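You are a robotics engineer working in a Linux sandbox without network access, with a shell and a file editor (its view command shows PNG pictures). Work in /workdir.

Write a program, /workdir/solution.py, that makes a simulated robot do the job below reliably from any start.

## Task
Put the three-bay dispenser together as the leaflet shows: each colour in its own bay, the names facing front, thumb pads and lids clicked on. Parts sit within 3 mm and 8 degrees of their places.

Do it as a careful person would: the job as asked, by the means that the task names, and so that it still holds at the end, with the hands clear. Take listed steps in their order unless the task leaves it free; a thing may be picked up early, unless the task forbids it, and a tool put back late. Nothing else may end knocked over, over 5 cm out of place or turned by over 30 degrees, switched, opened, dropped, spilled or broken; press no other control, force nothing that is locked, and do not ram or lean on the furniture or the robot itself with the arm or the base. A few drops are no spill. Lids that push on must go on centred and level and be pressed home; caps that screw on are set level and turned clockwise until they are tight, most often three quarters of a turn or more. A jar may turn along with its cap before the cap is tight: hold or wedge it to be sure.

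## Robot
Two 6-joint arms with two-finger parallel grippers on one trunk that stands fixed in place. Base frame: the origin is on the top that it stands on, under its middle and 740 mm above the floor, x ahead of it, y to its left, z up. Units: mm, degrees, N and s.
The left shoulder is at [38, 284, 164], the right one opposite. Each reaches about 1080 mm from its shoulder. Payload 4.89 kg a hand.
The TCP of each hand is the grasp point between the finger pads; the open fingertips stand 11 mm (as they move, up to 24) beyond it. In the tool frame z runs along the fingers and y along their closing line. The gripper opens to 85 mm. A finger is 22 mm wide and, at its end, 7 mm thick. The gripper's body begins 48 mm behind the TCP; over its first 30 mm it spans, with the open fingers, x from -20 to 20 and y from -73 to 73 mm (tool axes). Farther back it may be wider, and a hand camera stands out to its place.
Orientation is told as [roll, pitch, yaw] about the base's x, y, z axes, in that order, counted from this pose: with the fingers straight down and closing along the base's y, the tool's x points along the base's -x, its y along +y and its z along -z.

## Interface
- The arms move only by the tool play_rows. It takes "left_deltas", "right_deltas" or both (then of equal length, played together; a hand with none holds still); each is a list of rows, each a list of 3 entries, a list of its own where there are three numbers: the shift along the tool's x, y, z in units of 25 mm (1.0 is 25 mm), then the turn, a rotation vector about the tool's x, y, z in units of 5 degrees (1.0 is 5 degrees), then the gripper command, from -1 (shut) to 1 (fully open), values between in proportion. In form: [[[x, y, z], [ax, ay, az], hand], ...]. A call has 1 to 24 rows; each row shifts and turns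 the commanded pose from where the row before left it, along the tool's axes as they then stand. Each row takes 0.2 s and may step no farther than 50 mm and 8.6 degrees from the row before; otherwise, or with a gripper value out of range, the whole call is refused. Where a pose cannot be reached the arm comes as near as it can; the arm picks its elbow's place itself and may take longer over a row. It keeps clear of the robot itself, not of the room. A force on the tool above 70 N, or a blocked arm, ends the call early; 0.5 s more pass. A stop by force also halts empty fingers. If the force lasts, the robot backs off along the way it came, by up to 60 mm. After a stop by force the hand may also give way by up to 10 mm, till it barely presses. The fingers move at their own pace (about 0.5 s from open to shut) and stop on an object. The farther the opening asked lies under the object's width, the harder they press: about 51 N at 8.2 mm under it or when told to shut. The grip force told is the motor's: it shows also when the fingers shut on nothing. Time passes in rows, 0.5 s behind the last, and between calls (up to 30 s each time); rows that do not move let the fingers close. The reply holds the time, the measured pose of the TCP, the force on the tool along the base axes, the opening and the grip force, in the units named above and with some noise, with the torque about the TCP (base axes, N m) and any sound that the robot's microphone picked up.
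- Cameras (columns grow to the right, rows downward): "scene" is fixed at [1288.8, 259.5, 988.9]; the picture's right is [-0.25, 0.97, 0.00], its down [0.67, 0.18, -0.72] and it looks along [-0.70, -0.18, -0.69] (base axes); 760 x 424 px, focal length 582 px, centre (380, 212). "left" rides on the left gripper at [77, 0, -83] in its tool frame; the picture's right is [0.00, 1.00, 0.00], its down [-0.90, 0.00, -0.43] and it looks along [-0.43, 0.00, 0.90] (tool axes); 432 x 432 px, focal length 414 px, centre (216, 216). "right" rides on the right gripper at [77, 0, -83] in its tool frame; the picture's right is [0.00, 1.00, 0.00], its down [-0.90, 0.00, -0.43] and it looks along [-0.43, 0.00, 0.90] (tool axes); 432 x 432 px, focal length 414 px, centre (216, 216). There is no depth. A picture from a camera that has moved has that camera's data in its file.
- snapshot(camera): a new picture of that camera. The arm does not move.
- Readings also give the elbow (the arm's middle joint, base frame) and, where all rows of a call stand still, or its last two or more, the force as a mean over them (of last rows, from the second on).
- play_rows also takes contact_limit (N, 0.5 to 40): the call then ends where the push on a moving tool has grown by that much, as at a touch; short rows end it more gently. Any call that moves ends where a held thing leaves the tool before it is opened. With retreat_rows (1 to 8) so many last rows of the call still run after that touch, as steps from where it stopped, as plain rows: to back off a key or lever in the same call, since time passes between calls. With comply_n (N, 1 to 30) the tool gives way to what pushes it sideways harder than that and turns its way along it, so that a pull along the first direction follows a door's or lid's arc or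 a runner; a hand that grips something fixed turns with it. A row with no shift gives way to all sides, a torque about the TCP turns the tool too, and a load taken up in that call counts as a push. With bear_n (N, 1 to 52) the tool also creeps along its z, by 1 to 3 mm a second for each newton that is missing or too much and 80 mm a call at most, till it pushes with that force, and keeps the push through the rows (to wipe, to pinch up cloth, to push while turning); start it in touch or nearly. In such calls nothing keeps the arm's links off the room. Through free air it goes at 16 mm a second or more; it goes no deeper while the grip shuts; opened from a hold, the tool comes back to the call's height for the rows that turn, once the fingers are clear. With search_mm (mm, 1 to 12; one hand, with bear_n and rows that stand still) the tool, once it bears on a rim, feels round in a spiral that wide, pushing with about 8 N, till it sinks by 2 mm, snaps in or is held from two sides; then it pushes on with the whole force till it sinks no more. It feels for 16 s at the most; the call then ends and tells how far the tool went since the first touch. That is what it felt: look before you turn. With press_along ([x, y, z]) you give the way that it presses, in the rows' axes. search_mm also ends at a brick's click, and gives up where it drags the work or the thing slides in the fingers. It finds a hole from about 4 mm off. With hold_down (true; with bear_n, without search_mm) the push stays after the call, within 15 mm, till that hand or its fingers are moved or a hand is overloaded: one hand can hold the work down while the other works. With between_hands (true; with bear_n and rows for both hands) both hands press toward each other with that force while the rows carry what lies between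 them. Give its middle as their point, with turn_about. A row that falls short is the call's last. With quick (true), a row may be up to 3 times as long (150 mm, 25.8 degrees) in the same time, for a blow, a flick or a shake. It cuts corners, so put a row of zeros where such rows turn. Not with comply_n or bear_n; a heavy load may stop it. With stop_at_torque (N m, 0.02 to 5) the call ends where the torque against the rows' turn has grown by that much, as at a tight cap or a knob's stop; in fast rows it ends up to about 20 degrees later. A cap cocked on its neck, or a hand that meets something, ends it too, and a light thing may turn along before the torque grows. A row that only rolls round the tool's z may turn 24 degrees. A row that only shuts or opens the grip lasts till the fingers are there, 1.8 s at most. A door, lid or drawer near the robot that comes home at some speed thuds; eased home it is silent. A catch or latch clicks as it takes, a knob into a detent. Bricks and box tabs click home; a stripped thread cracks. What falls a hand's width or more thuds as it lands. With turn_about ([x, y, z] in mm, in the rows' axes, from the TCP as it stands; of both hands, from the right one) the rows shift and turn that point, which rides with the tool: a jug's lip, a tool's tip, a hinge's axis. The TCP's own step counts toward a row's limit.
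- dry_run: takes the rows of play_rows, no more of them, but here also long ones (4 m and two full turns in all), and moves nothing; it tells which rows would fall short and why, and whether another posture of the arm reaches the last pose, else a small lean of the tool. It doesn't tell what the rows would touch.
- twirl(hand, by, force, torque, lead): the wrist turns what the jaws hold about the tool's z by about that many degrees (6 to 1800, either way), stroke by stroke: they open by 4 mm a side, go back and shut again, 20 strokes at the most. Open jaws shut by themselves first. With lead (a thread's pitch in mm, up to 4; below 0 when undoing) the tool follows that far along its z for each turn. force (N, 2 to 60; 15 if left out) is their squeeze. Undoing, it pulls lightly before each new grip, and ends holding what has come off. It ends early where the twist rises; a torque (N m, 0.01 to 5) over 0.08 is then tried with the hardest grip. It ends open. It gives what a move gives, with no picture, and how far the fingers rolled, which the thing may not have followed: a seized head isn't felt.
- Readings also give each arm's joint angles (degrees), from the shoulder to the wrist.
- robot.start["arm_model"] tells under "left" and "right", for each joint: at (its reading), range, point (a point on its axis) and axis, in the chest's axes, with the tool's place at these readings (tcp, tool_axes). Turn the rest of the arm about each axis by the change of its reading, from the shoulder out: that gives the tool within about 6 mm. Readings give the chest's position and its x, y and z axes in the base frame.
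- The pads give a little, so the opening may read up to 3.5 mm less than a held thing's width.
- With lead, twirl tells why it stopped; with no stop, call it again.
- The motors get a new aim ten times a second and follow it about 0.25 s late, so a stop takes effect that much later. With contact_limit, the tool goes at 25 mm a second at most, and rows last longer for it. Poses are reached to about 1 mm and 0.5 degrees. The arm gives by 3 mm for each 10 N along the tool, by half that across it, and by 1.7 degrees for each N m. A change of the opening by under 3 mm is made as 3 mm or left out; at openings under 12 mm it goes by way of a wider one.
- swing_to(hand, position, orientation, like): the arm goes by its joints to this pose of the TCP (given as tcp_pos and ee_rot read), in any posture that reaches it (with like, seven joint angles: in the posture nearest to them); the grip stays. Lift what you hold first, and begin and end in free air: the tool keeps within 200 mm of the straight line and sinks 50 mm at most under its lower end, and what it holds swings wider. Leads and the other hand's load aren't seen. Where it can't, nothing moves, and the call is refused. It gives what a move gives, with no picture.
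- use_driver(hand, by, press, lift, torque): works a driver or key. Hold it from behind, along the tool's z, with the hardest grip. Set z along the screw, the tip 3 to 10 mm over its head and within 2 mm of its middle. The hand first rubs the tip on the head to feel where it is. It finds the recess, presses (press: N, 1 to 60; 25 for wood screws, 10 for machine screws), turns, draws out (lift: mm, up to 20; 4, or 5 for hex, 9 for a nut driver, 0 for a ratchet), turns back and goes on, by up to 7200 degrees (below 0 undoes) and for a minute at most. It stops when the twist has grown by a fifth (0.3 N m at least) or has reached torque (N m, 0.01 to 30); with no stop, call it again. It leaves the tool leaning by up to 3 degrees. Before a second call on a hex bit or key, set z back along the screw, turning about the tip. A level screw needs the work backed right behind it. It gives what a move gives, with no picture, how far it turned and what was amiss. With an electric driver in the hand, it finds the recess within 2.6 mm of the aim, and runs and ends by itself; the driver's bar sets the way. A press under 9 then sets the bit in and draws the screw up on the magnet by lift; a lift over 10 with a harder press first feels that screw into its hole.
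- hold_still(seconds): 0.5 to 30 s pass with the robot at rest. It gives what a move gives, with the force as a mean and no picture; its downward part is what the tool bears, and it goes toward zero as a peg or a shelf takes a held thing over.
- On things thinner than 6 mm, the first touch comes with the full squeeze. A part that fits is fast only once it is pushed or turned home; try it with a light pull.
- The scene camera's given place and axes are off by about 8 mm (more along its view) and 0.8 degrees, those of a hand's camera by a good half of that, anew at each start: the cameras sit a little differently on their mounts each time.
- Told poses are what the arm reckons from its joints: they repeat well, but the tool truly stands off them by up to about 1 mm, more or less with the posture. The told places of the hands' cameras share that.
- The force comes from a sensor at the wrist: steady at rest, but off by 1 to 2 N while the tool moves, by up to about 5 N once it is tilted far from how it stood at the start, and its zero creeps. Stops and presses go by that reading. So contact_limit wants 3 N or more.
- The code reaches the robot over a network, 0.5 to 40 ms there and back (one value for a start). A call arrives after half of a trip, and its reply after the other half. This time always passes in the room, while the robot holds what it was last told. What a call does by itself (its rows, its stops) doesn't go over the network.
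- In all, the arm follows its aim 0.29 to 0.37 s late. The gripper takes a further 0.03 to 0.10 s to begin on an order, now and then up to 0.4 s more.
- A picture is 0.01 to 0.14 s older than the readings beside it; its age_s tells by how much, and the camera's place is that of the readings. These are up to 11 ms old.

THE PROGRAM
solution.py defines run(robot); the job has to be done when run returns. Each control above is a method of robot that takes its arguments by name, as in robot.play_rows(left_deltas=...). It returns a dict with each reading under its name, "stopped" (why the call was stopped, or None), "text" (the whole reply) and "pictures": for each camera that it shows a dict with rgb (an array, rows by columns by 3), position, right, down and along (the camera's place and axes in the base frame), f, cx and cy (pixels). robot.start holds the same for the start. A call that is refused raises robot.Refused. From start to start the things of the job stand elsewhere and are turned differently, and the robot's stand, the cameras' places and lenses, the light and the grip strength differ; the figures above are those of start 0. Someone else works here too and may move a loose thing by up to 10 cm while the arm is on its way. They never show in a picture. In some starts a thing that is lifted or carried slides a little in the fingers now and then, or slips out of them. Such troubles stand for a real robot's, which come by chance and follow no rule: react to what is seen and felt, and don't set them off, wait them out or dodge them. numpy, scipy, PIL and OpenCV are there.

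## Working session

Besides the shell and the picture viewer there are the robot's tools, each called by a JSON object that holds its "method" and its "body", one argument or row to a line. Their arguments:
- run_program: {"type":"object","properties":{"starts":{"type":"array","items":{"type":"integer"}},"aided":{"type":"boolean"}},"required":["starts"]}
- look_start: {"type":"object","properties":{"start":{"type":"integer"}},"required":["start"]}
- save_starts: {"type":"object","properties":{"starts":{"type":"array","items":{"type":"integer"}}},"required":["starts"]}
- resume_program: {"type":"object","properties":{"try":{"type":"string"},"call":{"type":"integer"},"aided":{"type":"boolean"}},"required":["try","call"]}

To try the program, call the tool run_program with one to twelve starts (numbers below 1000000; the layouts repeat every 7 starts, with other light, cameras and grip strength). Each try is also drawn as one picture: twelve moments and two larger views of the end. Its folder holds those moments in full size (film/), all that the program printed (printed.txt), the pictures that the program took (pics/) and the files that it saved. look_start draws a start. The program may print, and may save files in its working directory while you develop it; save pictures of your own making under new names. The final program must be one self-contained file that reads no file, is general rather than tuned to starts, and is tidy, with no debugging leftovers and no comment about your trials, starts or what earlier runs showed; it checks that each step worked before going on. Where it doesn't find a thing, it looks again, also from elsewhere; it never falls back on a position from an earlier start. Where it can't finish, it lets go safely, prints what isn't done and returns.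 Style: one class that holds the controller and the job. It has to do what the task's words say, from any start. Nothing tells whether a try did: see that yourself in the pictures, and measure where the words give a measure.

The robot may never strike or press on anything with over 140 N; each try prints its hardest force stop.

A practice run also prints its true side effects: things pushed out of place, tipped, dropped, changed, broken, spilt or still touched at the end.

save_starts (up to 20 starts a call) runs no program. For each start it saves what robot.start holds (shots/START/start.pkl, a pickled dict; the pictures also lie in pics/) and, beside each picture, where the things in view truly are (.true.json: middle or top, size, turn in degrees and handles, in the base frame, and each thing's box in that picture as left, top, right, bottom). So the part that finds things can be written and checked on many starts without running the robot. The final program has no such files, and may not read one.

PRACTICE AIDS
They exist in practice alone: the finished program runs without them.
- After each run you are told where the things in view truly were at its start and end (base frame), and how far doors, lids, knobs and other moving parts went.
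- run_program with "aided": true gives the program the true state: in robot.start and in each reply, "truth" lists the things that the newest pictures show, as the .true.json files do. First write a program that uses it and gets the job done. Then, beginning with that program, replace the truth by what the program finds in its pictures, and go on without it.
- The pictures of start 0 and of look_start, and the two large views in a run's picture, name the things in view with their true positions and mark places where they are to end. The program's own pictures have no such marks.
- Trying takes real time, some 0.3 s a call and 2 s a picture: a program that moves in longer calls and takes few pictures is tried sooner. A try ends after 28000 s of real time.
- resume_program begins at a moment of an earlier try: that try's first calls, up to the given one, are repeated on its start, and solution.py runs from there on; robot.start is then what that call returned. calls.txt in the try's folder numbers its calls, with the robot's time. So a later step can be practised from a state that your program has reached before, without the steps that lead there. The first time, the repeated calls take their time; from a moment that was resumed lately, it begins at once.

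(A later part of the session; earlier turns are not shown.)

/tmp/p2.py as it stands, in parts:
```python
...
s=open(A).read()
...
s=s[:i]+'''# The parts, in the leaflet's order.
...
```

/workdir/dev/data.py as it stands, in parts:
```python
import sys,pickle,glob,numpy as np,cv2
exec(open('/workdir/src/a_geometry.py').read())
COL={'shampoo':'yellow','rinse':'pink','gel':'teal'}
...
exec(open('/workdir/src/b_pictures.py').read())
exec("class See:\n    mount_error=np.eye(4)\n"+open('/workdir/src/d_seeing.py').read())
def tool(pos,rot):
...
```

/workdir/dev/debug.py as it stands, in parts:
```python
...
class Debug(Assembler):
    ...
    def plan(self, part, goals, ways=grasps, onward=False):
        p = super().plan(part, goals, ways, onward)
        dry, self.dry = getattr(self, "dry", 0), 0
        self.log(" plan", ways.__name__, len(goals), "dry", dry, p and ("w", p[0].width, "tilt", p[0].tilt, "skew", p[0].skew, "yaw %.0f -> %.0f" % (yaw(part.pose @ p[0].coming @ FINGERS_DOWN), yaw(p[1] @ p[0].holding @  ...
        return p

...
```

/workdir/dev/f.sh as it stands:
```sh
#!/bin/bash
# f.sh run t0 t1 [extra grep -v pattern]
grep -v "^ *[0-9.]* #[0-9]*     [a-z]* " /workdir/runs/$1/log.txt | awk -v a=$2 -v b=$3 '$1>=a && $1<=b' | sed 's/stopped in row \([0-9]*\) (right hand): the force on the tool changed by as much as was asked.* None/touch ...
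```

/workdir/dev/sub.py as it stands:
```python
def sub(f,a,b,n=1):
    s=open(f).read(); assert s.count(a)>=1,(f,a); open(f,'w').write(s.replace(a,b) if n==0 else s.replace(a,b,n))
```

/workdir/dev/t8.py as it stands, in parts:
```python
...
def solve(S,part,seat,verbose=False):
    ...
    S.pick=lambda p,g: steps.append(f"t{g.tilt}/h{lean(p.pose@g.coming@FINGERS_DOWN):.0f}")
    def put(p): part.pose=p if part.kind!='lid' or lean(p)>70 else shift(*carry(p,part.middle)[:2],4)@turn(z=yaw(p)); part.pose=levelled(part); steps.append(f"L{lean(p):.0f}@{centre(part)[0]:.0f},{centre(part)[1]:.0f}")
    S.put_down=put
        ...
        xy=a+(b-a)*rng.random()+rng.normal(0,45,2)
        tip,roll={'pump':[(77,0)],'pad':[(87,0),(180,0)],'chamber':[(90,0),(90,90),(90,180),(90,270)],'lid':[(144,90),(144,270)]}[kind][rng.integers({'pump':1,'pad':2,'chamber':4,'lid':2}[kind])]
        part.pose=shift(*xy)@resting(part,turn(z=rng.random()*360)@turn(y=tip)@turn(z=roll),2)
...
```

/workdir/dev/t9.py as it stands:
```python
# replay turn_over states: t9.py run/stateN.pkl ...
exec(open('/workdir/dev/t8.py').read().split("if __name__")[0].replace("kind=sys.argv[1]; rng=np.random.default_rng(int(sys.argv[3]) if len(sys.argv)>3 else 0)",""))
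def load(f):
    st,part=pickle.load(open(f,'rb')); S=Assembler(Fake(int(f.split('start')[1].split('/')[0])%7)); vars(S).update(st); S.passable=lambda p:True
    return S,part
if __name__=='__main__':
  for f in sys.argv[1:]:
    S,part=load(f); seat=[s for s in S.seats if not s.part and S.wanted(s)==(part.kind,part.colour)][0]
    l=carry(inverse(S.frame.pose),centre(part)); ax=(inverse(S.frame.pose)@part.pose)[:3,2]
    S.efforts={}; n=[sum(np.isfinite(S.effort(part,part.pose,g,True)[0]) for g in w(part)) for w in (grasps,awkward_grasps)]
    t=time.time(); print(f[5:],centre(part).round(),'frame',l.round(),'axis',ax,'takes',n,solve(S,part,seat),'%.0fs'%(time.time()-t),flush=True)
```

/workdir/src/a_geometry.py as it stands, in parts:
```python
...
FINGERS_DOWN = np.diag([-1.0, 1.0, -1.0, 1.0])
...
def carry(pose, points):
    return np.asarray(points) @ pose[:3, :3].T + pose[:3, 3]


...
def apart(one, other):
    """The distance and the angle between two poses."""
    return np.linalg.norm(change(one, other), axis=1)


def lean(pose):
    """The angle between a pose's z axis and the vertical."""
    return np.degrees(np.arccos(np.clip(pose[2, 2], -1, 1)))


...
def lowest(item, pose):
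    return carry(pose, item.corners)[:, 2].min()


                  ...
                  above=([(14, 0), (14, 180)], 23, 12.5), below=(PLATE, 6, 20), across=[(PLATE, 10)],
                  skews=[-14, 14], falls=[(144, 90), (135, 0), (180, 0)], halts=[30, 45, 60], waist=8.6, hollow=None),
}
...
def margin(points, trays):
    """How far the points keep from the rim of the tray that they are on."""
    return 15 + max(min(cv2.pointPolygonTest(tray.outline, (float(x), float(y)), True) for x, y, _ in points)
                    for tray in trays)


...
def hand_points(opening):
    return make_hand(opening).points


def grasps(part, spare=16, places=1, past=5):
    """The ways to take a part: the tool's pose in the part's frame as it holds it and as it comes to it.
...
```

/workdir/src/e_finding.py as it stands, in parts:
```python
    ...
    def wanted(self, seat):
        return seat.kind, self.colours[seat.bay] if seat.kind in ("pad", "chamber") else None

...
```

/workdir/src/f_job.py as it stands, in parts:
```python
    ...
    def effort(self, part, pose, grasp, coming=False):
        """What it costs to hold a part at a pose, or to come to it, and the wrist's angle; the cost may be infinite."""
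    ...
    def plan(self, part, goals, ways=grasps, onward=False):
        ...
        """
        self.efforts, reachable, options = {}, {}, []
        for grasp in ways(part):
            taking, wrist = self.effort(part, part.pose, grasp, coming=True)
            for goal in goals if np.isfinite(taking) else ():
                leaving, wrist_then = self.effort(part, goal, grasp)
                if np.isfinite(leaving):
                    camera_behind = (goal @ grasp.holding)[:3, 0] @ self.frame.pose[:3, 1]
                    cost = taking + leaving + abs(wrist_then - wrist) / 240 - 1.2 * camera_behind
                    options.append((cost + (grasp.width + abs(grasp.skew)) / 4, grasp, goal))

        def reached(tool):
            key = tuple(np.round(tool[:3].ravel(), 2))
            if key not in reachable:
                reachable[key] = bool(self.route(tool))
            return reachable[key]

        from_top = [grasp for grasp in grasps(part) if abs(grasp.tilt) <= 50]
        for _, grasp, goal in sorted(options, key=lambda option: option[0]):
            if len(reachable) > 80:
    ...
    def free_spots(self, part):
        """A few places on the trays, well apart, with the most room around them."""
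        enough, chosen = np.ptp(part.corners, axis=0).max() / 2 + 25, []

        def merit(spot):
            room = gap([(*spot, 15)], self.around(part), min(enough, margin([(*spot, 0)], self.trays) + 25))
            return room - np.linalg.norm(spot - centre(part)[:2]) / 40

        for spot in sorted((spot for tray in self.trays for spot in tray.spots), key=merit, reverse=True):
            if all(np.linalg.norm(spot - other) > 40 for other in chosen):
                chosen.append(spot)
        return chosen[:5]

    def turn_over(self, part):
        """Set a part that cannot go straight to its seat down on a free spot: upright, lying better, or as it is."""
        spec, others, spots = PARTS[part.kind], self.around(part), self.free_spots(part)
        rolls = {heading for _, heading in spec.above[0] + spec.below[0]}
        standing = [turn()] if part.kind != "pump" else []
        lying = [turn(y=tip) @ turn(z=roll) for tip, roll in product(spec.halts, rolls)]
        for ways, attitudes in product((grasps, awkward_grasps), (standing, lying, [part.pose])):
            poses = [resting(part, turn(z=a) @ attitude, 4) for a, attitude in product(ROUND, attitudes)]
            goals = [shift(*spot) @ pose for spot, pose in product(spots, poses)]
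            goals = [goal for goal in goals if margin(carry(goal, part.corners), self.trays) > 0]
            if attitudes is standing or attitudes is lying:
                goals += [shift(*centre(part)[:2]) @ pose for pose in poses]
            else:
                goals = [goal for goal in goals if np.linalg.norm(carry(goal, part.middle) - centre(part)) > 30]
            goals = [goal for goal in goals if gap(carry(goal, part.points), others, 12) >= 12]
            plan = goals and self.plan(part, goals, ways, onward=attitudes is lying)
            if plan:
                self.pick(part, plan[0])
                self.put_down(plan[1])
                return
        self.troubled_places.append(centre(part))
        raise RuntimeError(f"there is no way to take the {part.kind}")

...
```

```bash
cd /workdir && cat > /tmp/why.py <<'EOF'
exec(open('/workdir/dev/t9.py').read().split("if __name__=='__main__':\n  for f")[0])
from collections import Counter
for f in ('runs/020_start2/state1020.pkl','runs/020_start11/state780.pkl'):
    S,part=load(f); seat=[s for s in S.seats if not s.part and S.wanted(s)==(part.kind,part.colour)][0]
    plan=S.plan
    def spy(part,goals,ways=grasps,onward=False):
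        if onward and ways is grasps:
            S.efforts={}; opts=[]; why=Counter()
            for g in ways(part):
                if np.isfinite(S.effort(part,part.pose,g,True)[0]):
                    for goal in goals:
                        tool=goal@g.holding
                        if lean(tool@FINGERS_DOWN)>62: why['tilt']+=1; continue
                        pts=carry(tool,np.vstack([hand_points(g.width),hand_points(g.opening)]))
                        if pts[:,2].min()<=lowest(part,goal)+1.5: why['low',g.width,g.tilt,round(lean(goal)),round(lean(tool@FINGERS_DOWN)),round(pts[:,2].min()-lowest(part,goal),1)]+=1; continue
                        if np.isfinite(S.effort(part,goal,g)[0]): opts.append((g,goal))
                        else: why['other']+=1
            print(f,len(goals),dict(why),len(opts),Counter((g.width,g.tilt,round(lean(goal))) for g,goal in opts))
            top=[g for g in grasps(part) if abs(g.tilt)<=50]
            print([min((round(S.effort(part,goal,o)[0],1),o.tilt) for o in top) for g,goal in opts[::max(1,len(opts)//12)]])
        return plan(part,goals,ways,onward)
    S.plan=spy; S.pick=lambda *a:None; S.put_down=lambda *a:None
    S.turn_over(part)
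EOF
python3 /tmp/why.py
```

```text
runs/020_start2/state1020.pkl 864 {'tilt': 16272, ('low', 58, 240, 60, 60, np.float64(-15.9)): 144} 0 Counter()
[]
runs/020_start11/state780.pkl 88 {'other': 122, 'tilt': 1224, ('low', 50.5, 210, 90, 60, np.float64(-9.1)): 24, ('low', 58.6, 210, 90, 60, np.float64(-14.1)): 20} 18 Counter({(50.5, 120, 90): 6, (50.5, 240, 90): 6, (50.5, 135, 90): 2, (50.5, 150, 90): 2, (58.6, 150, 90): 1, (50.5, 225, 90): 1})
[(np.float64(inf), -50), (np.float64(inf), -50), (np.float64(inf), -50), (np.float64(inf), -50), (np.float64(inf), -50), (np.float64(inf), -50), (np.float64(inf), -50), (np.float64(inf), -50), (np.float64(inf), -50), (np.float64(inf), -50), (inf, -50), (np.float64(inf), -50), (np.float64(inf), -50), (np.float64(inf), -50), (np.float64(inf), -50), (np.float64(inf), -50), (np.float64(inf), -50), (np.float64(inf), -50)]
```

```bash
cd /workdir && python3 - <<'EOF'
exec(open('dev/sub.py').read())
A,C,D,E,F=('src/a_geometry.py','src/c_motion.py','src/d_seeing.py','src/e_finding.py','src/f_job.py')
sub(A,'halts=[30, 45, 60]','halts=[45, 60, 75]')
sub(A,'return 15 + max(min(','return 20 + max(min(')
sub(F,'''        """A few places on the trays, well apart, with the most room around them."""
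        enough, chosen = np.ptp(part.corners, axis=0).max() / 2 + 25, []
''','''        """A few places on each tray, well apart, with the most room around them."""
        enough, spots = np.ptp(part.corners, axis=0).max() / 2 + 25, []
''')
sub(F,'''        for spot in sorted((spot for tray in self.trays for spot in tray.spots), key=merit, reverse=True):
            if all(np.linalg.norm(spot - other) > 40 for other in chosen):
                chosen.append(spot)
        return chosen[:5]
''','''        for tray in self.trays:
            chosen = []
            for spot in sorted(tray.spots, key=merit, reverse=True):
                if all(np.linalg.norm(spot - other) > 40 for other in chosen):
                    chosen.append(spot)
            spots += chosen[:4]
        return spots
''')
sub(F,'''        for ways, attitudes in product((grasps, awkward_grasps), (standing, lying, [part.pose])):
''','''        aims = [(standing, False), (lying, True), (lying if lean(part.pose) > 120 else [], False), ([part.pose], False)]
        for ways, (attitudes, onward) in product((grasps, awkward_grasps), aims):
''')
sub(F,'ways, onward=attitudes is lying)','ways, onward)')
sub(F,'''                    cost = taking + leaving + abs(wrist_then - wrist) / 240 - 1.2 * camera_behind
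                    options.append((cost + (grasp.width + abs(grasp.skew)) / 4, grasp, goal))
''','''                    cost = taking + leaving + abs(wrist_then - wrist) / 240 - 1.2 * camera_behind
                    cost += (grasp.width + abs(grasp.skew)) / 4 + apart(part.pose, goal)[0] / 150
                    options.append((cost, grasp, goal))
''')
sub('dev/t8.py',"lean(p)>70","lean(p)>80")
sub('dev/t8.py',"'chamber':[(90,0),(90,90),(90,180),(90,270)],'lid':[(144,90),(144,270)]}[kind][rng.integers({'pump':1,'pad':2,'chamber':4,'lid':2}[kind])]","'chamber':[(90,0),(90,90),(90,180),(90,270),(180,0),(180,0)],'lid':[(144,90),(144,270),(180,0),(180,0)]}[kind][rng.integers({'pump':1,'pad':2,'chamber':6,'lid':4}[kind])]")
EOF
(python3 dev/t9.py runs/020_start2/state1020.pkl runs/020_start2/state983.pkl > /tmp/o1 2>&1 & python3 dev/t9.py runs/020_start11/state780.pkl runs/020_start11/state741.pkl > /tmp/o2 2>&1; wait); cat /tmp/o1 /tmp/o2;  dev/f.sh 020_start11 588 850 "rank\|look\[\|plan.*None" | head -40
```

```text
020_start2/state1020.pkl [552.  89.  15.] frame [229. -12.  15.] axis [ 0.  0. -1.] takes [np.int64(19), np.int64(19)] (True, ['t240/h60', 'L75@552,89']) 4s
020_start2/state983.pkl [513.  15.  11.] frame [164. -64.  11.] axis [ 0. -0. -1.] takes [np.int64(16), np.int64(16)] (True, ['t240/h60', 'L75@552,89']) 3s
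020_start11/state780.pkl [556. 293.  53.] frame [306. 136.  53.] axis [-0. -0. -1.] takes [np.int64(16), np.int64(71)] (True, ['t135/h45', 'L90@556,293', 't270/h0', 'L90@556,293']) 5s
020_start11/state741.pkl [616. 355.  53.] frame [391. 153.  53.] axis [-0. -0. -1.] takes [np.int64(8), np.int64(39)] (True, ['t240/h60', 'L90@616,355', 't240/h30', 'L90@586,325', 't255/h15', 'L90@556,294', 't270/h0', 'L90@556,294']) 8s
 599.3 #481 ===== chamber 0 cpu 117
 664.0 #498  examined chamber yellow ['87/93', '102/117', '96/116', '110/116'] at [530.3  85.2  31.1] err [ 0.3  1.2 -0.9] lean 90.1/90 yaw 60.9/45.0
 664.0 #500  plan grasps 1 dry 0 ('w', 58.6, 'tilt', -40, 'skew', 0, 'yaw -37 -> -55', 'lean 0', '[318.2 -22.3  92. ]')
 670.7 #504   follow[78] chamber True 92/110 moved [ 0.2  0.1 -0.1] [ 0.   0.2 -0. ] at [530.5  85.4  31. ] err [ 0.5  1.4 -1. ] lean 90.1/90 yaw 61.1/45.0
 676.5 #508    ! play_rows touch row 9 [1.7, 2.0, -1.5]
 676.5 #508 SETBACK RuntimeError('the hand met something') ['pick', 'pick', 'move', 'glide', 'glide']
 689.0 #522 ===== chamber 0 cpu 167
 738.7 #534  examined chamber yellow ['108/116', '117/117', '96/117'] at [533.   86.1  32.1] err [-0.   0.1  0.1] lean 89.7/90 yaw 62.5/46.0
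 738.7 #536  plan grasps 1 dry 0 ('w', 58.6, 'tilt', 40, 'skew', 0, 'yaw 143 -> 125', 'lean 0', '[318.2 -22.3  92. ]')
 745.7 #540   follow[85] chamber True 72/114 moved [ 0.8 -0.9 -0.3] [-0.  -0.1 -0. ] at [533.7  85.1  31.8] err [ 0.7 -0.9 -0.2] lean 89.7/90 yaw 62.5/46.0
 751.5 #544    ! play_rows touch row 10 [1.8, 1.8, -2.1]
 751.5 #544 SETBACK RuntimeError('the hand met something') ['pick', 'pick', 'move', 'glide', 'glide']
 767.1 #562 ===== chamber 0 cpu 221
 823.7 #579  examined chamber yellow ['98/117', '116/116', '115/116', '107/116'] at [534.2  87.4  32.2] err [ 0.2  0.4 -0.8] lean 89.9/90 yaw 63.5/46.0
 823.7 #581  plan grasps 1 dry 0 ('w', 58.6, 'tilt', -40, 'skew', 0, 'yaw -36 -> -55', 'lean 0', '[318.2 -22.3  92. ]')
 834.0 #586   follow[94] chamber True 86/105 moved [-0.   0.5 -0. ] [0.1 0.3 0. ] at [534.2  87.9  32.2] err [ 0.2  0.9 -0.8] lean 89.9/90 yaw 63.9/46.0
 841.3 #591   follow[95] chamber False 11/115 moved [0. 0. 0.] [-0.  0. -0.] at [534.2  87.9  32.2] err [11.2  9.9  3.2] lean 89.9/90 yaw 63.9/-34.0
 841.3 #591 SETBACK RuntimeError('the chamber is no longer where it was') ['pick', 'pick']
```

```bash
cd /workdir && dev/f.sh 020_start9 200 620 "rank\|plan.*None\|follow.*True" | head -44; grep "pump None 0\.\|pump None 1\." runs/020_start9/log.txt | awk '$1>200' | cut -c1-190
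```

```text
 201.4 #149 DROP pump 15 23 [259.2 -13.7 126.9] in frame [-80.1  13.1 126.9]
 201.4 #149 SETBACK RuntimeError('DROP pump z127') ['insert']
 214.2 #163 parts False 3 leaflet [236.4 169.7]
 234.6 #167 parts False 4 leaflet [236.4 169.7]
 244.0 #171 ===== pump 2 cpu 74
 244.0 #171  examined pump None ['0/0', '0/0'] at [1018.7  167.8   17.5] err [686.7 147.8 -53.5] lean 77.0/0 yaw -37.0/61.0
 244.0 #171 SETBACK RuntimeError('there is no place from which to look at the pump') ['examine', 'examine', 'look_closely', 'look_closely']
 261.5 #183 parts False 3 leaflet [236.4 169.7]
 282.3 #187 parts False 4 leaflet [236.4 169.7]
 291.8 #191 ===== pump 2 cpu 107
 291.8 #191  examined pump None ['0/0', '0/0'] at [1018.7  167.8   17.5] err [686.7 147.8 -53.5] lean 77.0/0 yaw -37.0/61.0
 291.8 #191 SETBACK RuntimeError('there is no place from which to look at the pump') ['examine', 'examine', 'look_closely', 'look_closely']
 311.7 #207 parts False 4 leaflet [236.4 169.7]
 337.7 #211 ===== pump 2 cpu 138
 337.7 #211  examined pump None ['0/0', '0/0'] at [1006.7  171.8   22.8] err [674.7 151.8 -48.2] lean 99.0/0 yaw -9.1/61.0
 337.7 #211 SETBACK RuntimeError('there is no place from which to look at the pump') ['examine', 'examine', 'look_closely', 'look_closely']
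 357.6 #227 parts False 4 leaflet [236.4 169.7]
 383.1 #231 ===== pump 2 cpu 168
 383.1 #231  examined pump None ['0/0', '0/0'] at [1006.7  171.8   22.8] err [674.7 151.8 -48.2] lean 99.0/0 yaw -9.1/61.0
 383.1 #231 SETBACK RuntimeError('there is no place from which to look at the pump') ['examine', 'examine', 'look_closely', 'look_closely']
 406.3 #251 parts False 5 leaflet [236.4 169.7]
 439.9 #255 parts False 6 leaflet [236.4 169.7]
 449.0 #259 parts False 7 leaflet [236.4 169.7]
 460.5 #263 parts False 8 leaflet [236.4 169.7]
 460.5 #263 ===== pump 2 cpu 218
 460.5 #263  examined pump None ['0/0', '0/0'] at [1006.7  171.8   22.8] err [674.7 151.8 -48.2] lean 99.0/0 yaw -9.1/61.0
 460.5 #263 SETBACK RuntimeError('there is no place from which to look at the pump') ['examine', 'examine', 'look_closely', 'look_closely']
 482.0 #283 ===== pump 2 cpu 250
 482.0 #283  examined pump None ['0/0', '0/0'] at [934.7 245.4  22.8] err [602.7 225.4 -48.2] lean 99.0/0 yaw 98.3/61.0
 482.0 #283 SETBACK RuntimeError('there is no place from which to look at the pump') ['examine', 'examine', 'look_closely', 'look_closely']
 531.1 #307 parts False 6 leaflet [236.4 169.7]
 564.3 #311 ===== pump 2 cpu 298
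 576.5 #315   look[64] pump heading 54 elev 80
 582.2 #319   look[65] pump heading -56 elev 52
 582.2 #319  examined pump None ['65/66', '78/78'] at [249.6 -13.1 105.3] err [-0.4 -0.1 -0.7] lean 46.4/46 yaw -116.8/34.0
 582.2 #321  plan grasps 12 dry 0 ('w', 33.4, 'tilt', 20, 'skew', 0, 'yaw -91 -> -66', 'lean 0', '[395.8  48.2  38. ]')
 597.5 #333  picked pump w 33.7 hold [-18.3   0.   68. ]
 608.5 #341    ! play_rows touch row 14 [-0.1, 0.5, -0.6]
 214.2 #163     pump None 0.24 ['6/36', '50/70', '0/0'] at [327.3   6.1 118. ] err [ -4.7 -13.9  47. ] lean 0.0/0 yaw 0.8/61.0
 234.6 #167     pump None 0.24 ['6/36', '50/70', '0/0', '3/61'] at [327.3   6.1 118. ] err [ -4.7 -13.9  47. ] lean 0.0/0 yaw 0.8/61.0
 244.0 #171     pump None 0.58 ['0/0', '0/0', '0/0', '0/0', '35/42'] at [1018.7  167.8   17.5] err [686.7 147.8 -53.5] lean 77.0/0 yaw -37.0/61.0
 261.5 #183     pump None 0.25 ['8/42', '52/70', '0/0'] at [327.    6.2 118. ] err [ -5.  -13.8  47. ] lean 0.0/0 yaw 1.1/61.0
 282.3 #187     pump None 0.25 ['8/42', '52/70', '0/0', '6/60'] at [327.    6.2 118. ] err [ -5.  -13.8  47. ] lean 0.0/0 yaw 1.1/61.0
 291.8 #191     pump None 0.59 ['0/0', '0/0', '0/0', '0/0', '34/40'] at [1018.7  167.8   17.5] err [686.7 147.8 -53.5] lean 77.0/0 yaw -37.0/61.0
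 311.7 #207     pump None 0.24 ['9/41', '50/70', '0/0', '3/60'] at [327.3   6.2 118. ] err [ -4.7 -13.8  47. ] lean 0.0/0 yaw 1.7/61.0
 337.7 #211     pump None 0.52 ['0/0', '0/0', '0/0', '0/0', '28/36'] at [1006.7  171.8   22.8] err [674.7 151.8 -48.2] lean 99.0/0 yaw -9.1/61.0
 357.6 #227     pump None 0.24 ['4/21', '15/61', '0/0', '45/64'] at [330.1  19.5 118. ] err [-1.9 -0.5 47. ] lean 0.0/0 yaw -0.1/61.0
 383.1 #231     pump None 0.51 ['0/0', '0/0', '0/0', '0/0', '30/41'] at [1006.7  171.8   22.8] err [674.7 151.8 -48.2] lean 99.0/0 yaw -9.1/61.0
 406.3 #251     pump None 0.36 ['0/0', '0/0', '0/0', '0/0', '28/38'] at [1006.7  171.8   22.8] err [674.7 151.8 -48.2] lean 99.0/0 yaw -9.1/61.0
 439.9 #255     pump None 0.36 ['0/0', '0/0', '0/0', '0/0', '28/38', '0/0'] at [1006.7  171.8   22.8] err [674.7 151.8 -48.2] lean 99.0/0 yaw -9.1/61.0
 449.0 #259     pump None 0.36 ['0/0', '0/0', '0/0', '0/0', '28/38', '0/0', '0/0'] at [1006.7  171.8   22.8] err [674.7 151.8 -48.2] lean 99.0/0 yaw -9.1/61.0
 460.5 #263     pump None 0.36 ['0/0', '0/0', '0/0', '0/0', '28/38', '0/0', '0/0', '0/0'] at [1006.7  171.8   22.8] err [674.7 151.8 -48.2] lean 99.0/0 yaw -9.1/61.0
 482.0 #283     pump None 0.55 ['0/0', '0/0', '0/0', '0/0', '31/40'] at [934.7 245.4  22.8] err [602.7 225.4 -48.2] lean 99.0/0 yaw 98.3/61.0
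 531.1 #307     pump None 0.32 ['0/0', '0/0', '0/0', '0/0', '18/39', '0/0'] at [934.7 245.4  22.8] err [602.7 225.4 -48.2] lean 99.0/0 yaw 98.3/61.0
 564.3 #311     pump None 0.48 ['24/61', '10/78', '0/0', '0/0', '0/0', '13/55', '27/29'] at [254.3 -26.9 104.8] err [  4.3 -13.9  -1.2] lean 99.0/46 yaw 174.0/34.0
```

```bash
cd /workdir && ls && wc -l src/* && cat build.sh && ls runs | tail -30
```

```text
build.sh
dev
pics
runs
shots
solution.py
src
start0
  456 src/a_geometry.py
   49 src/b_pictures.py
  155 src/c_motion.py
  193 src/d_seeing.py
  266 src/e_finding.py
  311 src/f_job.py
 1430 total
#!/bin/bash
# ./build.sh [extra files appended for development]
cd /workdir; cat src/a_* src/b_* src/c_* src/d_* src/e_* src/f_* "$@" > solution.py; python3 -m py_compile solution.py && wc -l solution.py; rm -rf __pycache__
018_start2
018_start3
018_start4
018_start5
018_start6
018_start8
019_start0
019_start1
019_start10
019_start11
019_start2
019_start3
019_start4
019_start5
019_start6
019_start7
019_start8
019_start9
020_start0
020_start1
020_start10
020_start11
020_start2
020_start3
020_start4
020_start5
020_start6
020_start7
020_start8
020_start9
```

```bash
cd /workdir && cat src/a_geometry.py src/b_pictures.py
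```

```text
"""Puts the three-bay dispenser together with the right arm and its hand camera.

Things are modelled as groups of convex solids. The same models serve to find
things in pictures, to measure their poses and to keep the hand clear of them.
Poses are 4 x 4 matrices in the base frame; units are mm, degrees and N.
A step that goes wrong raises RuntimeError; the table is then surveyed afresh.
"""
from functools import lru_cache
from itertools import permutations, product
from types import SimpleNamespace as Record

import cv2
import numpy as np
from scipy.spatial.transform import Rotation

UP = np.array([0.0, 0.0, 1.0])
FINGERS_DOWN = np.diag([-1.0, 1.0, -1.0, 1.0])
COLOURS = ("yellow", "pink", "teal")


# ---- Poses ----

def shift(x=0.0, y=0.0, z=0.0):
    pose = np.eye(4)
    pose[:3, 3] = x, y, z
    return pose


def turn(x=0.0, y=0.0, z=0.0):
    """The pose turned by a rotation vector."""
    pose = np.eye(4)
    pose[:3, :3] = cv2.Rodrigues(np.radians([x, y, z], dtype=float))[0]
    return pose


def inverse(pose):
    return np.linalg.inv(pose)


def carry(pose, points):
    return np.asarray(points) @ pose[:3, :3].T + pose[:3, 3]


def change(start, goal):
    """The shift and the rotation vector that lead from start to goal, in the axes of start."""
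    pose = inverse(start) @ goal
    return pose[:3, 3], Rotation.from_matrix(pose[:3, :3]).as_rotvec(degrees=True)


def apart(one, other):
    """The distance and the angle between two poses."""
    return np.linalg.norm(change(one, other), axis=1)


def lean(pose):
    """The angle between a pose's z axis and the vertical."""
    return np.degrees(np.arccos(np.clip(pose[2, 2], -1, 1)))


def yaw(pose):
    return np.degrees(np.arctan2(pose[1, 0] - pose[0, 1], pose[0, 0] + pose[1, 1]))


def unit(vectors):
    return vectors / (np.linalg.norm(vectors, axis=-1, keepdims=True) + 1e-12)


def ramp(values, low, high):
    return np.clip((values - low) / (high - low), 0, 1)


# ---- Solids ----

def disc(radius):
    angles = np.radians(np.arange(0, 360, 12))
    return radius * np.c_[np.cos(angles), np.sin(angles)]


def oblong(width, depth, corner=0.0):
    signs = np.array([[1, 1], [-1, 1], [-1, -1], [1, -1]])
    if not corner:
        return signs * [width / 2, depth / 2]
    angles = np.radians(90 * np.arange(4)[:, None] + [10, 45, 80])
    arcs = corner * np.stack([np.cos(angles), np.sin(angles)], -1)
    return (arcs + (signs * [width / 2 - corner, depth / 2 - corner])[:, None]).reshape(-1, 2)


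def solid(colour, outline, heights, scales=1.0, at=(0, 0), pitch=3.5, printed=False, sunk=False):
    """A convex solid lofted from an outline: its face planes and points along its edges.

    A colour of None marks a solid whose edges are of no use in pictures; a sunk one hides in its holder.
    """
    count, levels = len(outline), len(heights)
    scales = np.broadcast_to(scales, levels)
    rings = np.array([np.c_[outline * s + at, np.full(count, z)] for z, s in zip(heights, scales)])
    ahead = np.roll(rings, -1, axis=1)
    sides = unit(np.cross(ahead[:-1] - rings[:-1], rings[1:] - rings[:-1])).reshape(-1, 3)
    normals = np.vstack([sides, -UP, UP])
    offsets = (rings.reshape(-1, 3) @ normals.T).max(0)
    faces = np.arange(len(sides)).reshape(-1, count)
    stacked = np.vstack([np.full(count, len(sides)), faces, np.full(count, len(sides) + 1)])
    starts = np.vstack([*rings, *rings[:-1]])
    spans = np.vstack([*(ahead - rings), *(rings[1:] - rings[:-1])])
    pairs = np.c_[np.r_[stacked[:-1].ravel(), faces.ravel()],
                  np.r_[stacked[1:].ravel(), np.roll(faces, 1, axis=1).ravel()]]
    shares = np.maximum(1, np.linalg.norm(spans, axis=1) // pitch).astype(int)
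    edge = np.repeat(np.arange(len(spans)), shares)
    along = np.concatenate([(np.arange(n) + 0.5) / n for n in shares])
    middle = rings.mean((0, 1))
    return Record(colour=colour, printed=printed, sunk=sunk, normals=normals, offsets=offsets, middle=middle,
                  corners=rings.reshape(-1, 3), radius=np.linalg.norm(rings - middle, axis=2).max(), pairs=pairs[edge],
                  points=starts[edge] + spans[edge] * along[:, None], tangents=unit(spans[edge]))


def block(colour, xs, ys, zs, **more):
    return solid(colour, oblong(np.ptp(xs), np.ptp(ys)), zs, at=(np.mean(xs), np.mean(ys)), **more)


def placed(body, pose):
    """A copy of a solid, moved by a pose."""
    normals = body.normals @ pose[:3, :3].T
    return Record(**{**vars(body), "normals": normals, "offsets": body.offsets + normals @ pose[:3, 3],
                     "corners": carry(pose, body.corners), "middle": carry(pose, body.middle),
                     "points": carry(pose, body.points), "tangents": body.tangents @ pose[:3, :3].T})


def thing(kind, solids, pose=None, colour=None):
    corners = np.vstack([body.corners for body in solids])
    return Record(kind=kind, colour=colour, solids=solids, pose=pose, corners=corners,
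                  points=np.vstack([body.points for body in solids]), middle=(corners.min(0) + corners.max(0)) / 2)


def posed(item, pose):
    return Record(**{**vars(item), "pose": pose})


def centre(item):
    return carry(item.pose, item.middle)


def lowest(item, pose):
    return carry(pose, item.corners)[:, 2].min()


def resting(item, attitude, level):
    """The pose in which a thing of this attitude rests on a level, with its middle over the origin."""
    return shift(*-carry(attitude, item.middle)[:2], level - lowest(item, attitude)) @ attitude


def first_hits(eye, rays, things):
    """For each ray from the eye: the solid that it meets first (or None) and how far off."""
    met, depth = np.full(len(rays), None), np.full(len(rays), np.inf)
    for item in things:
        origin, local = carry(inverse(item.pose), eye), rays @ item.pose[:3, :3]
        for body in item.solids:
            toward = body.middle - origin
            near = np.flatnonzero((local @ toward) ** 2 > toward @ toward - body.radius ** 2)
            if not len(near):
                continue
            slope = local[near] @ body.normals.T + 1e-12
            crossing = (body.offsets - body.normals @ origin) / slope
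            enter = np.where(slope < 0, crossing, -np.inf).max(1)
            leave = np.where(slope > 0, crossing, np.inf).min(1)
            hit = (enter < leave) & (enter > 0) & (enter < depth[near])
            met[near[hit]], depth[near[hit]] = body, enter[hit]
    return met, depth


def gap(points, things, enough):
    """The least distance from the points to the things, or `enough` if there is more."""
    for item in things:
        local = carry(inverse(item.pose), points)
        local = local[((local > item.corners.min(0) - enough) & (local < item.corners.max(0) + enough)).all(1)]
        for body in item.solids if len(local) else ():
            enough = min(enough, (local @ body.normals.T - body.offsets).max(1).min())
    return enough


def headroom(points, things, floor):
    """How far the points must rise to pass well above a floor and above the things."""
    rise = max(0, floor + 10 - points[:, 2].min())
    while gap(points + (rise - 10) * UP, things, 7) < 7:
        rise += 8
    return rise


# ---- The things of the job ----

# The frame's x runs along the bays and its front is -y. Parts stand on their own z = 0.
BAYS = (-70.0, 0.0, 70.0)
HOLE_Y, STUD_Y = 12.8, -39.2
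ROUND = range(0, 360, 30)

# The parts, in the leaflet's order.
#   seat: y and z in the frame;  spins: turns about its axis that leave the part the same;
#   lead: from how far above its seat it can touch;  slack: from how far it goes the rest of the way by itself;
#   hover: y and z from the seat, for the last look;
#   push: the force that it gets while gripped;  clicks: whether it has to be clicked on;
#   above: the fingers' widths and headings, and the heights from and to which they cover it, coming from its top;
#   below: the same, coming from its foot;  across: widths, headings and a height, coming from its side (best first);
#   skews: how far aslant the fingers may come, so that they rock it as they shut;
#   falls: lean and roll in which it can come to lie;  halts: leans at which it is set down while it is turned over;
#   waist: the height about which it can be turned upside down and look much the same;
#   hollow: height, outward sign and outline of an opening, and how much larger the rim around it is.
COLLAR, STEM, PAD = ([(width, heading) for heading in ROUND] for width in (33.4, 19, 30))
WALLS, PLATE = ([(deep, 0), (deep, 180), (wide, 90), (wide, 270)] for deep, wide in ((50.5, 58.6), (50, 58)))
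PARTS = {
    "pump": Record(seat=(HOLE_Y, 38), spins=ROUND, lead=42, slack=26, hover=(0, 50), push=8, clicks=False,
                   above=(COLLAR, 54, 44.5), below=(COLLAR, 41, 52), across=[(COLLAR, 47.5), (STEM, 24)],
                   skews=[-15, 15], falls=[(77, 0), (99, 0)], halts=[77], waist=None, hollow=None),
    "pad": Record(seat=(STUD_Y, 76.5), spins=ROUND, lead=11, slack=4, hover=(-28, 25), push=18, clicks=True,
                  above=(PAD, 16, 3.5), below=(PAD, 1, 13.5), across=[(PAD, 8.5)],
                  skews=[-15, 15], falls=[(87, 0), (60, 0), (33, 0)], halts=[87], waist=8.5,
                  hollow=(0, -1, disc(3.5), 3)),
    "chamber": Record(seat=(HOLE_Y, 92), spins=[0], lead=13, slack=4, hover=(-4, 34), push=14, clicks=False,
                      above=(WALLS, 88, 72), below=(WALLS, 12, 28), across=[(WALLS, 50), (WALLS, 20), (WALLS, 80)],
                      skews=[-22, -12, 12, 22], falls=[(90, 0), (90, 90), (50, 0), (50, 90)], halts=[90],
                      waist=50, hollow=(100, 1, oblong(44, 36, 18), 1.35)),
    "lid": Record(seat=(HOLE_Y, 185), spins=[0, 180], lead=8, slack=4, hover=(0, 26), push=22, clicks=True,
                  above=([(14, 0), (14, 180)], 23, 12.5), below=(PLATE, 6, 20), across=[(PLATE, 10)],
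                  skews=[-14, 14], falls=[(144, 90), (135, 0), (180, 0)], halts=[45, 60, 75], waist=8.6, hollow=None),
}
TRAYS = (("pump", "pad"), ("chamber", "lid"))


def frame_solids(colours):
    solids = [block(None, (-115, 115), (-57.5, 57.5), (0, 12), pitch=10),
              block("white", (-108, 108), (38.5, 49.1), (12, 111.4), pitch=6),
              block("white", (-108.2, 108.2), (-17.5, 38.5), (68, 78.3), pitch=6),
              block("white", (-108.2, -102.3), (-17.5, 38.5), (12, 68), pitch=6),
              block("white", (102.3, 108.2), (-17.5, 38.5), (12, 68), pitch=6)]
    for x, colour in zip(BAYS, colours):
        solids += [solid("black", disc(10.1), (78.2, 78.4), at=(x, HOLE_Y)),
                   block(colour, (x - 27.7, x + 27.7), (38.4, 39), (91, 103.2), printed=True),
                   block(None, (x - 16, x + 16), (-55, -17.5), (68, 76), pitch=10),
                   solid(None, oblong(8, 8), (76, 86), at=(x, STUD_Y))]
    return solids


def make_part(kind, colour):
    if kind == "pump":
        solids = [solid("black", disc(9.5), (0, 10, 41), (0.4, 1, 1), sunk=True),
                  solid("black", disc(16.7), (41, 54)),
                  solid("white", disc(6.1), (54, 64, 66), (1, 1, 0.75))]
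    elif kind == "pad":
        solids = [solid(colour, disc(15), (0, 14.6, 17), (1, 1, 0.86))]
    elif kind == "chamber":
        solids = [solid(colour, oblong(58.6, 50.5, 4.2), (0, 1, 97.8, 100), (0.98, 1, 1, 0.92)),
                  block("not " + colour, (-24, 24), (-25.4, -24), (48.4, 75.6), printed=True)]
    else:
        solids = [solid("white", oblong(50.7, 43.3, 2), (0, 7)),
                  solid("white", oblong(58, 50, 2.3), (7, 10.2)),
                  solid("white", oblong(36, 14, 3), (10.2, 22, 25), (1, 1, 0.8))]
    return thing(kind, solids, colour=colour)


def make_sleeve(pump):
    """The sleeve in which a pump stands on its tray."""
    return thing("sleeve", [solid(None, disc(14.5), (0, 32))], at_height(pump.pose, 0))


def make_tray(parts):
    """What is known to be flat tray, from the parts that stand on it: its outline and some spots within."""
    corners = np.vstack([carry(part.pose, part.corners)[:, :2] for part in parts])
    return Record(outline=cv2.convexHull(corners.astype(np.float32)),
                  spots=[(centre(one) + centre(other))[:2] / 2 for one, other in product(parts, parts)])


def margin(points, trays):
    """How far the points keep from the rim of the tray that they are on."""
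    return 20 + max(min(cv2.pointPolygonTest(tray.outline, (float(x), float(y)), True) for x, y, _ in points)
                    for tray in trays)


def make_leaflet():
    return thing("leaflet", [placed(block("white", (-210, 210), (0, 4), (0, 303), pitch=12), turn(x=-30))])


def rests(item, level=3.0, fallen=False):
    """The poses in which a thing can stand, or lie after a fall, over the origin."""
    spec = PARTS.get(item.kind)
    if fallen:
        attitudes = [turn(z=a) @ turn(y=tip) @ turn(z=roll) for tip, roll in spec.falls for a in range(0, 360, 12)]
    elif spec:
        attitudes = [turn(z=a) for a in ([0] if spec.spins is ROUND else range(0, 180, 10))]
    else:
        attitudes = [turn(z=a) for a in range(0, 360, 6)]
    return [resting(item, attitude, level) for attitude in attitudes]


def levelled(part):
    """A part's pose; a round one is spun so that its y axis lies level."""
    spin = np.degrees(np.arctan2(part.pose[2, 1], part.pose[2, 0]))
    return part.pose @ turn(z=spin) if PARTS[part.kind].spins is ROUND and lean(part.pose) > 1 else part.pose


def look_alikes(part):
    """The poses in which a part would have much the same contour as it has now."""
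    waist = PARTS[part.kind].waist
    if not waist:
        return [part.pose]
    flips = [turn(), turn(y=180)] + ([turn(z=180), turn(x=180)] if part.kind == "chamber" else [])
    return [part.pose @ shift(z=waist) @ flip @ shift(z=-waist) for flip in flips]


def mismatch(item, one, other):
    """The distance and the angle between two poses of a thing, as far as they make a difference."""
    spins = PARTS[item.kind].spins if item.kind in PARTS else [0]
    angle = lean(inverse(one) @ other) if spins is ROUND else min(apart(one, other @ turn(z=a))[1] for a in spins)
    return np.linalg.norm(carry(one, item.middle) - carry(other, item.middle)), angle


def alike(item, one, other, distance=15, angle=30):
    return np.less(mismatch(item, one, other), (distance, angle)).all()


# ---- The hand and the arm ----

def finger_reach(opening):
    """How far the fingertips stand beyond the TCP."""
    return np.interp(opening, (0, 30, 50, 70, 85), (24.3, 23.8, 21.4, 16.5, 11))


def make_hand(opening, pose=None):
    """The gripper with its camera and wrist, in the tool frame."""
    tip, half = finger_reach(opening), opening / 2
    solids = [block("black", (-20, 20), (-45, 45), (-75, -48), pitch=9),
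              block("black", (-38, 38), (-45, 45), (-150, -70), pitch=9),
              block("black", (38, 98), (-25, 25), (-118, -98), pitch=9),
              block("black", (62, 98), (-25, 25), (-98, -84), pitch=9),
              block("black", (-55, -38), (-20, 20), (-121, -83), pitch=9),
              solid("black", oblong(90, 90, 40), (-260, -150), pitch=20)]
    for side in (-1, 1):
        solids += [block("black", (-11, 11), side * np.array([half, half + 8]), (tip - 38, tip), pitch=5),
                   block("black", (-14, 14), side * np.array([half + 7, half + 20]), (tip - 48, tip - 22), pitch=6),
                   block("black", (-20, 20), side * np.array([half + 4, half + 31]), (-75, tip - 48), pitch=8)]
    return thing("hand", solids, pose)


@lru_cache
def hand_points(opening):
    return make_hand(opening).points


def grasps(part, spare=16, places=1, past=5):
    """The ways to take a part: the tool's pose in the part's frame as it holds it and as it comes to it.

    Grasps from the side are offered at so many places along it, with the fingertips so far past its axis.
    """
    spec = PARTS[part.kind]
    ways = [(grips, tilt, level, past)
            for (grips, level), tilt in product(spec.across[:places], (75, 90, 105, 255, 270, 285))]
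    for (grips, first, last), tilts in ((spec.above, range(-60, 61, 10)), (spec.below, range(120, 241, 15))):
        ways += [(grips, tilt, first, (abs(last - first) - 11 * abs(np.sin(angle))) / abs(np.cos(angle)))
                 for tilt, angle in zip(tilts, np.radians(tilts))]
    for grips, tilt, level, depth in ways:
        for width, heading in grips:
            pose = turn(z=heading) @ shift(z=level) @ turn(y=tilt) @ FINGERS_DOWN @ shift(z=depth - finger_reach(width))
            yield Record(holding=pose, coming=pose, width=width, opening=width + spare, tilt=tilt, skew=0)


def awkward_grasps(part):
    """Ways to take a part that is hemmed in or far off: with little room to spare, near its ends, or aslant."""
    for grasp in grasps(part, spare=8, places=3, past=3):
        yield grasp
        tips = part.pose @ grasp.holding @ shift(z=finger_reach(grasp.width))
        for skew in PARTS[part.kind].skews if tips[2, 2] < -0.5 else ():
            axis = unit(np.cross(tips[:3, 1], UP))
            rocked = shift(*tips[:3, 3]) @ turn(*axis * skew) @ shift(*-tips[:3, 3]) @ part.pose
            rocked = shift(z=lowest(part, part.pose) - lowest(part, rocked)) @ rocked
            coming = inverse(part.pose) @ rocked @ grasp.holding
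            for opening in np.arange(grasp.opening, min(85, grasp.opening + 20), 6):
                if gap(carry(part.pose @ coming, hand_points(opening)), [part], 2.5) >= 2.5:
                    yield Record(**{**vars(grasp), "coming": coming, "opening": opening, "skew": skew})
                    break


def tool_pose(reply, side):
    pose = shift(*reply[f"{side}_tcp_pos"])
    pose[:3, :3] = Rotation.from_euler("xyz", reply[f"{side}_ee_rot"], degrees=True).as_matrix()
    return pose @ FINGERS_DOWN


def make_arm(start, side):
    model, chest = start["arm_model"][side], np.array(start["chest position"])
    turning = np.ptp(model["range"], axis=1) > 1
    at, limits, points, axes = (np.array(model[key], float)[turning] for key in ("at", "range", "point", "axis"))
    return Record(rest=at, limits=limits, points=points + chest, axes=unit(axes), tool=tool_pose(start, side))


def forward(arm, angles):
    """The tool's pose at these joint angles, with a point on each joint's axis and that axis."""
    pose, points, axes = np.eye(4), [], []
    for point, axis, angle in zip(arm.points, arm.axes, angles - arm.rest):
        points.append(carry(pose, point))
        axes.append(pose[:3, :3] @ axis)
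        pose = pose @ shift(*point) @ turn(*axis * angle) @ shift(*-point)
    return pose @ arm.tool, np.array(points), np.array(axes)


def wrist_points(arm, angles):
    """Points around the forearm and the wrist's housings."""
    tool, joints, _ = forward(arm, angles)
    chain = [*joints[2:5], carry(tool, (0, 0, -242))]
    spine = np.vstack([np.linspace(*ends, count) for *ends, count in zip(chain, chain[1:], (12, 4, 3))])
    return (spine[:, None] + 56 * unit(np.array(list(product((-1, 0, 1), repeat=3))))).reshape(-1, 3)


def bearing(arm, point):
    return np.degrees(np.arctan2(*(point[:2] - arm.points[0, :2])[::-1]))


def joint_angles(arm, goal):
    """The joint angles that bring the tool to a pose in the arm's usual posture, or None."""
    angles = arm.rest.copy()
    swing = bearing(arm, goal[:3, 3]) - bearing(arm, arm.tool[:3, 3])
    angles[0] += swing * arm.axes[0, 2]
    angles[5] += (yaw(goal @ inverse(arm.tool)) - swing) * arm.axes[5, 2]
    for _ in range(25):
        pose, points, axes = forward(arm, angles)
        offset, rotation = np.array(change(pose, goal)) @ pose[:3, :3].T
        error = np.r_[offset, 200 * np.radians(rotation)]
        if np.linalg.norm(error) < 1:
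            return np.r_[angles[:5], (angles[5] + 180) % 360 - 180]
        slopes = np.c_[np.cross(axes, pose[:3, 3] - points), 200 * axes]
        step = np.degrees(np.linalg.solve(slopes @ slopes.T + 100 * np.eye(6), slopes @ error))
        angles += step * min(1, 20 / np.abs(step).max())
    return None


def strain(arm, angles):
    """A cost that grows toward the joints' limits and toward a stretched elbow."""
    if angles is None:
        return np.inf
    margins = np.r_[angles - arm.limits[:, 0], arm.limits[:, 1] - angles, angles[2] - 25]
    return np.inf if margins.min() < 4 else 3 * (ramp(margins, 25, 4) ** 2).sum()


def paced(poses, step):
    """Poses a row apart along a chain of poses, with half steps at both ends."""
    changes = [change(one, other) for one, other in zip(poses, poses[1:])]
    lengths = [max(np.linalg.norm(offset) / step, np.linalg.norm(rotation) / 8) for offset, rotation in changes]
    marks = np.r_[0, np.cumsum(np.add(lengths, 1e-6))]
    count = int(np.ceil(marks[-1]))
    places = np.interp((np.arange(count) + 0.5) / count * marks[-1], marks, np.arange(len(marks)))
    return [poses[int(p)] @ shift(*p % 1 * changes[int(p)][0]) @ turn(*p % 1 * changes[int(p)][1])
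            for p in places] + [poses[-1]]


def rows_through(poses, opening):
    changes = (change(one, other) for one, other in zip(poses, poses[1:]))
    return [[(offset / 25).tolist(), (rotation / 5).tolist(), opening / 42.5 - 1] for offset, rotation in changes]


def at_height(pose, height):
    return shift(z=height - pose[2, 3]) @ pose


# ---- Pictures ----

# For each colour: its hue, how far that may stray, and the saturations between which it begins to count.
TINTS = {"yellow": (46, 22, 0.4, 0.8), "pink": (330, 32, 0.05, 0.22), "teal": (178, 22, 0.2, 0.45)}


def white_balance(pictures):
    """Channel gains that make the whitest things in the pictures neutral."""
    pixels = np.vstack([np.reshape(picture["rgb"], (-1, 3)) for picture in pictures]).astype(np.float32)
    pixels = pixels[pixels.max(1) < 250]
    white = pixels[pixels.min(1) >= np.percentile(pixels.min(1), 97)].mean(0)
    return np.clip(white.mean() / white, 0.88, 1.12)


def colour_maps(image):
    """For each colour a picture that is high where that colour shows."""
    hue, saturation, value = cv2.split(cv2.cvtColor(cv2.GaussianBlur(image, (0, 0), 0.8), cv2.COLOR_RGB2HSV))
    chroma = saturation * value
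    maps = {"white": np.log(np.maximum(value - chroma, 0.25) / 0.25) * ramp(saturation, 0.5, 0.25),
            "black": np.log(0.7 / np.clip(value + chroma, 0.1, 0.7))}
    for colour, (middle, width, pale, full) in TINTS.items():
        off = np.abs((hue - middle + 180) % 360 - 180)
        pure = ramp(off, width + 10, width) * ramp(saturation, pale, full) * np.log1p(chroma / 0.02) / 5
        maps[colour] = pure * (0.7 + 0.5 * value) + 0.4 * ramp(off, width + 40, width + 10) * ramp(chroma, 0, 0.12)
        maps["not " + colour] = -maps[colour]
    return maps


def sample(image, pixels):
    """The picture's values at a two-dimensional array of pixel positions."""
    return cv2.remap(image, pixels.astype(np.float32), None, cv2.INTER_LINEAR, borderMode=cv2.BORDER_REPLICATE)


def camera_pose(picture):
    left, _, right = np.linalg.svd(np.c_[picture["right"], picture["down"], picture["along"]])
    pose = shift(*picture["position"])
    pose[:3, :3] = left @ right
    return pose


def make_view(picture, hand, gains):
    raw = np.asarray(picture["rgb"], np.float32) / 255
    image = np.minimum(raw * gains / gains.min(), 1).astype(np.float32)
    lab = cv2.cvtColor(image, cv2.COLOR_RGB2Lab)
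    return Record(told=camera_pose(picture), f=picture["f"], centre=np.array([picture["cx"], picture["cy"]]) - 0.5,
                  size=np.array(raw.shape[1::-1]), lab=cv2.GaussianBlur(lab, (0, 0), 0.7),
                  maps=colour_maps(image), picture=picture, hand=hand, found={})
```

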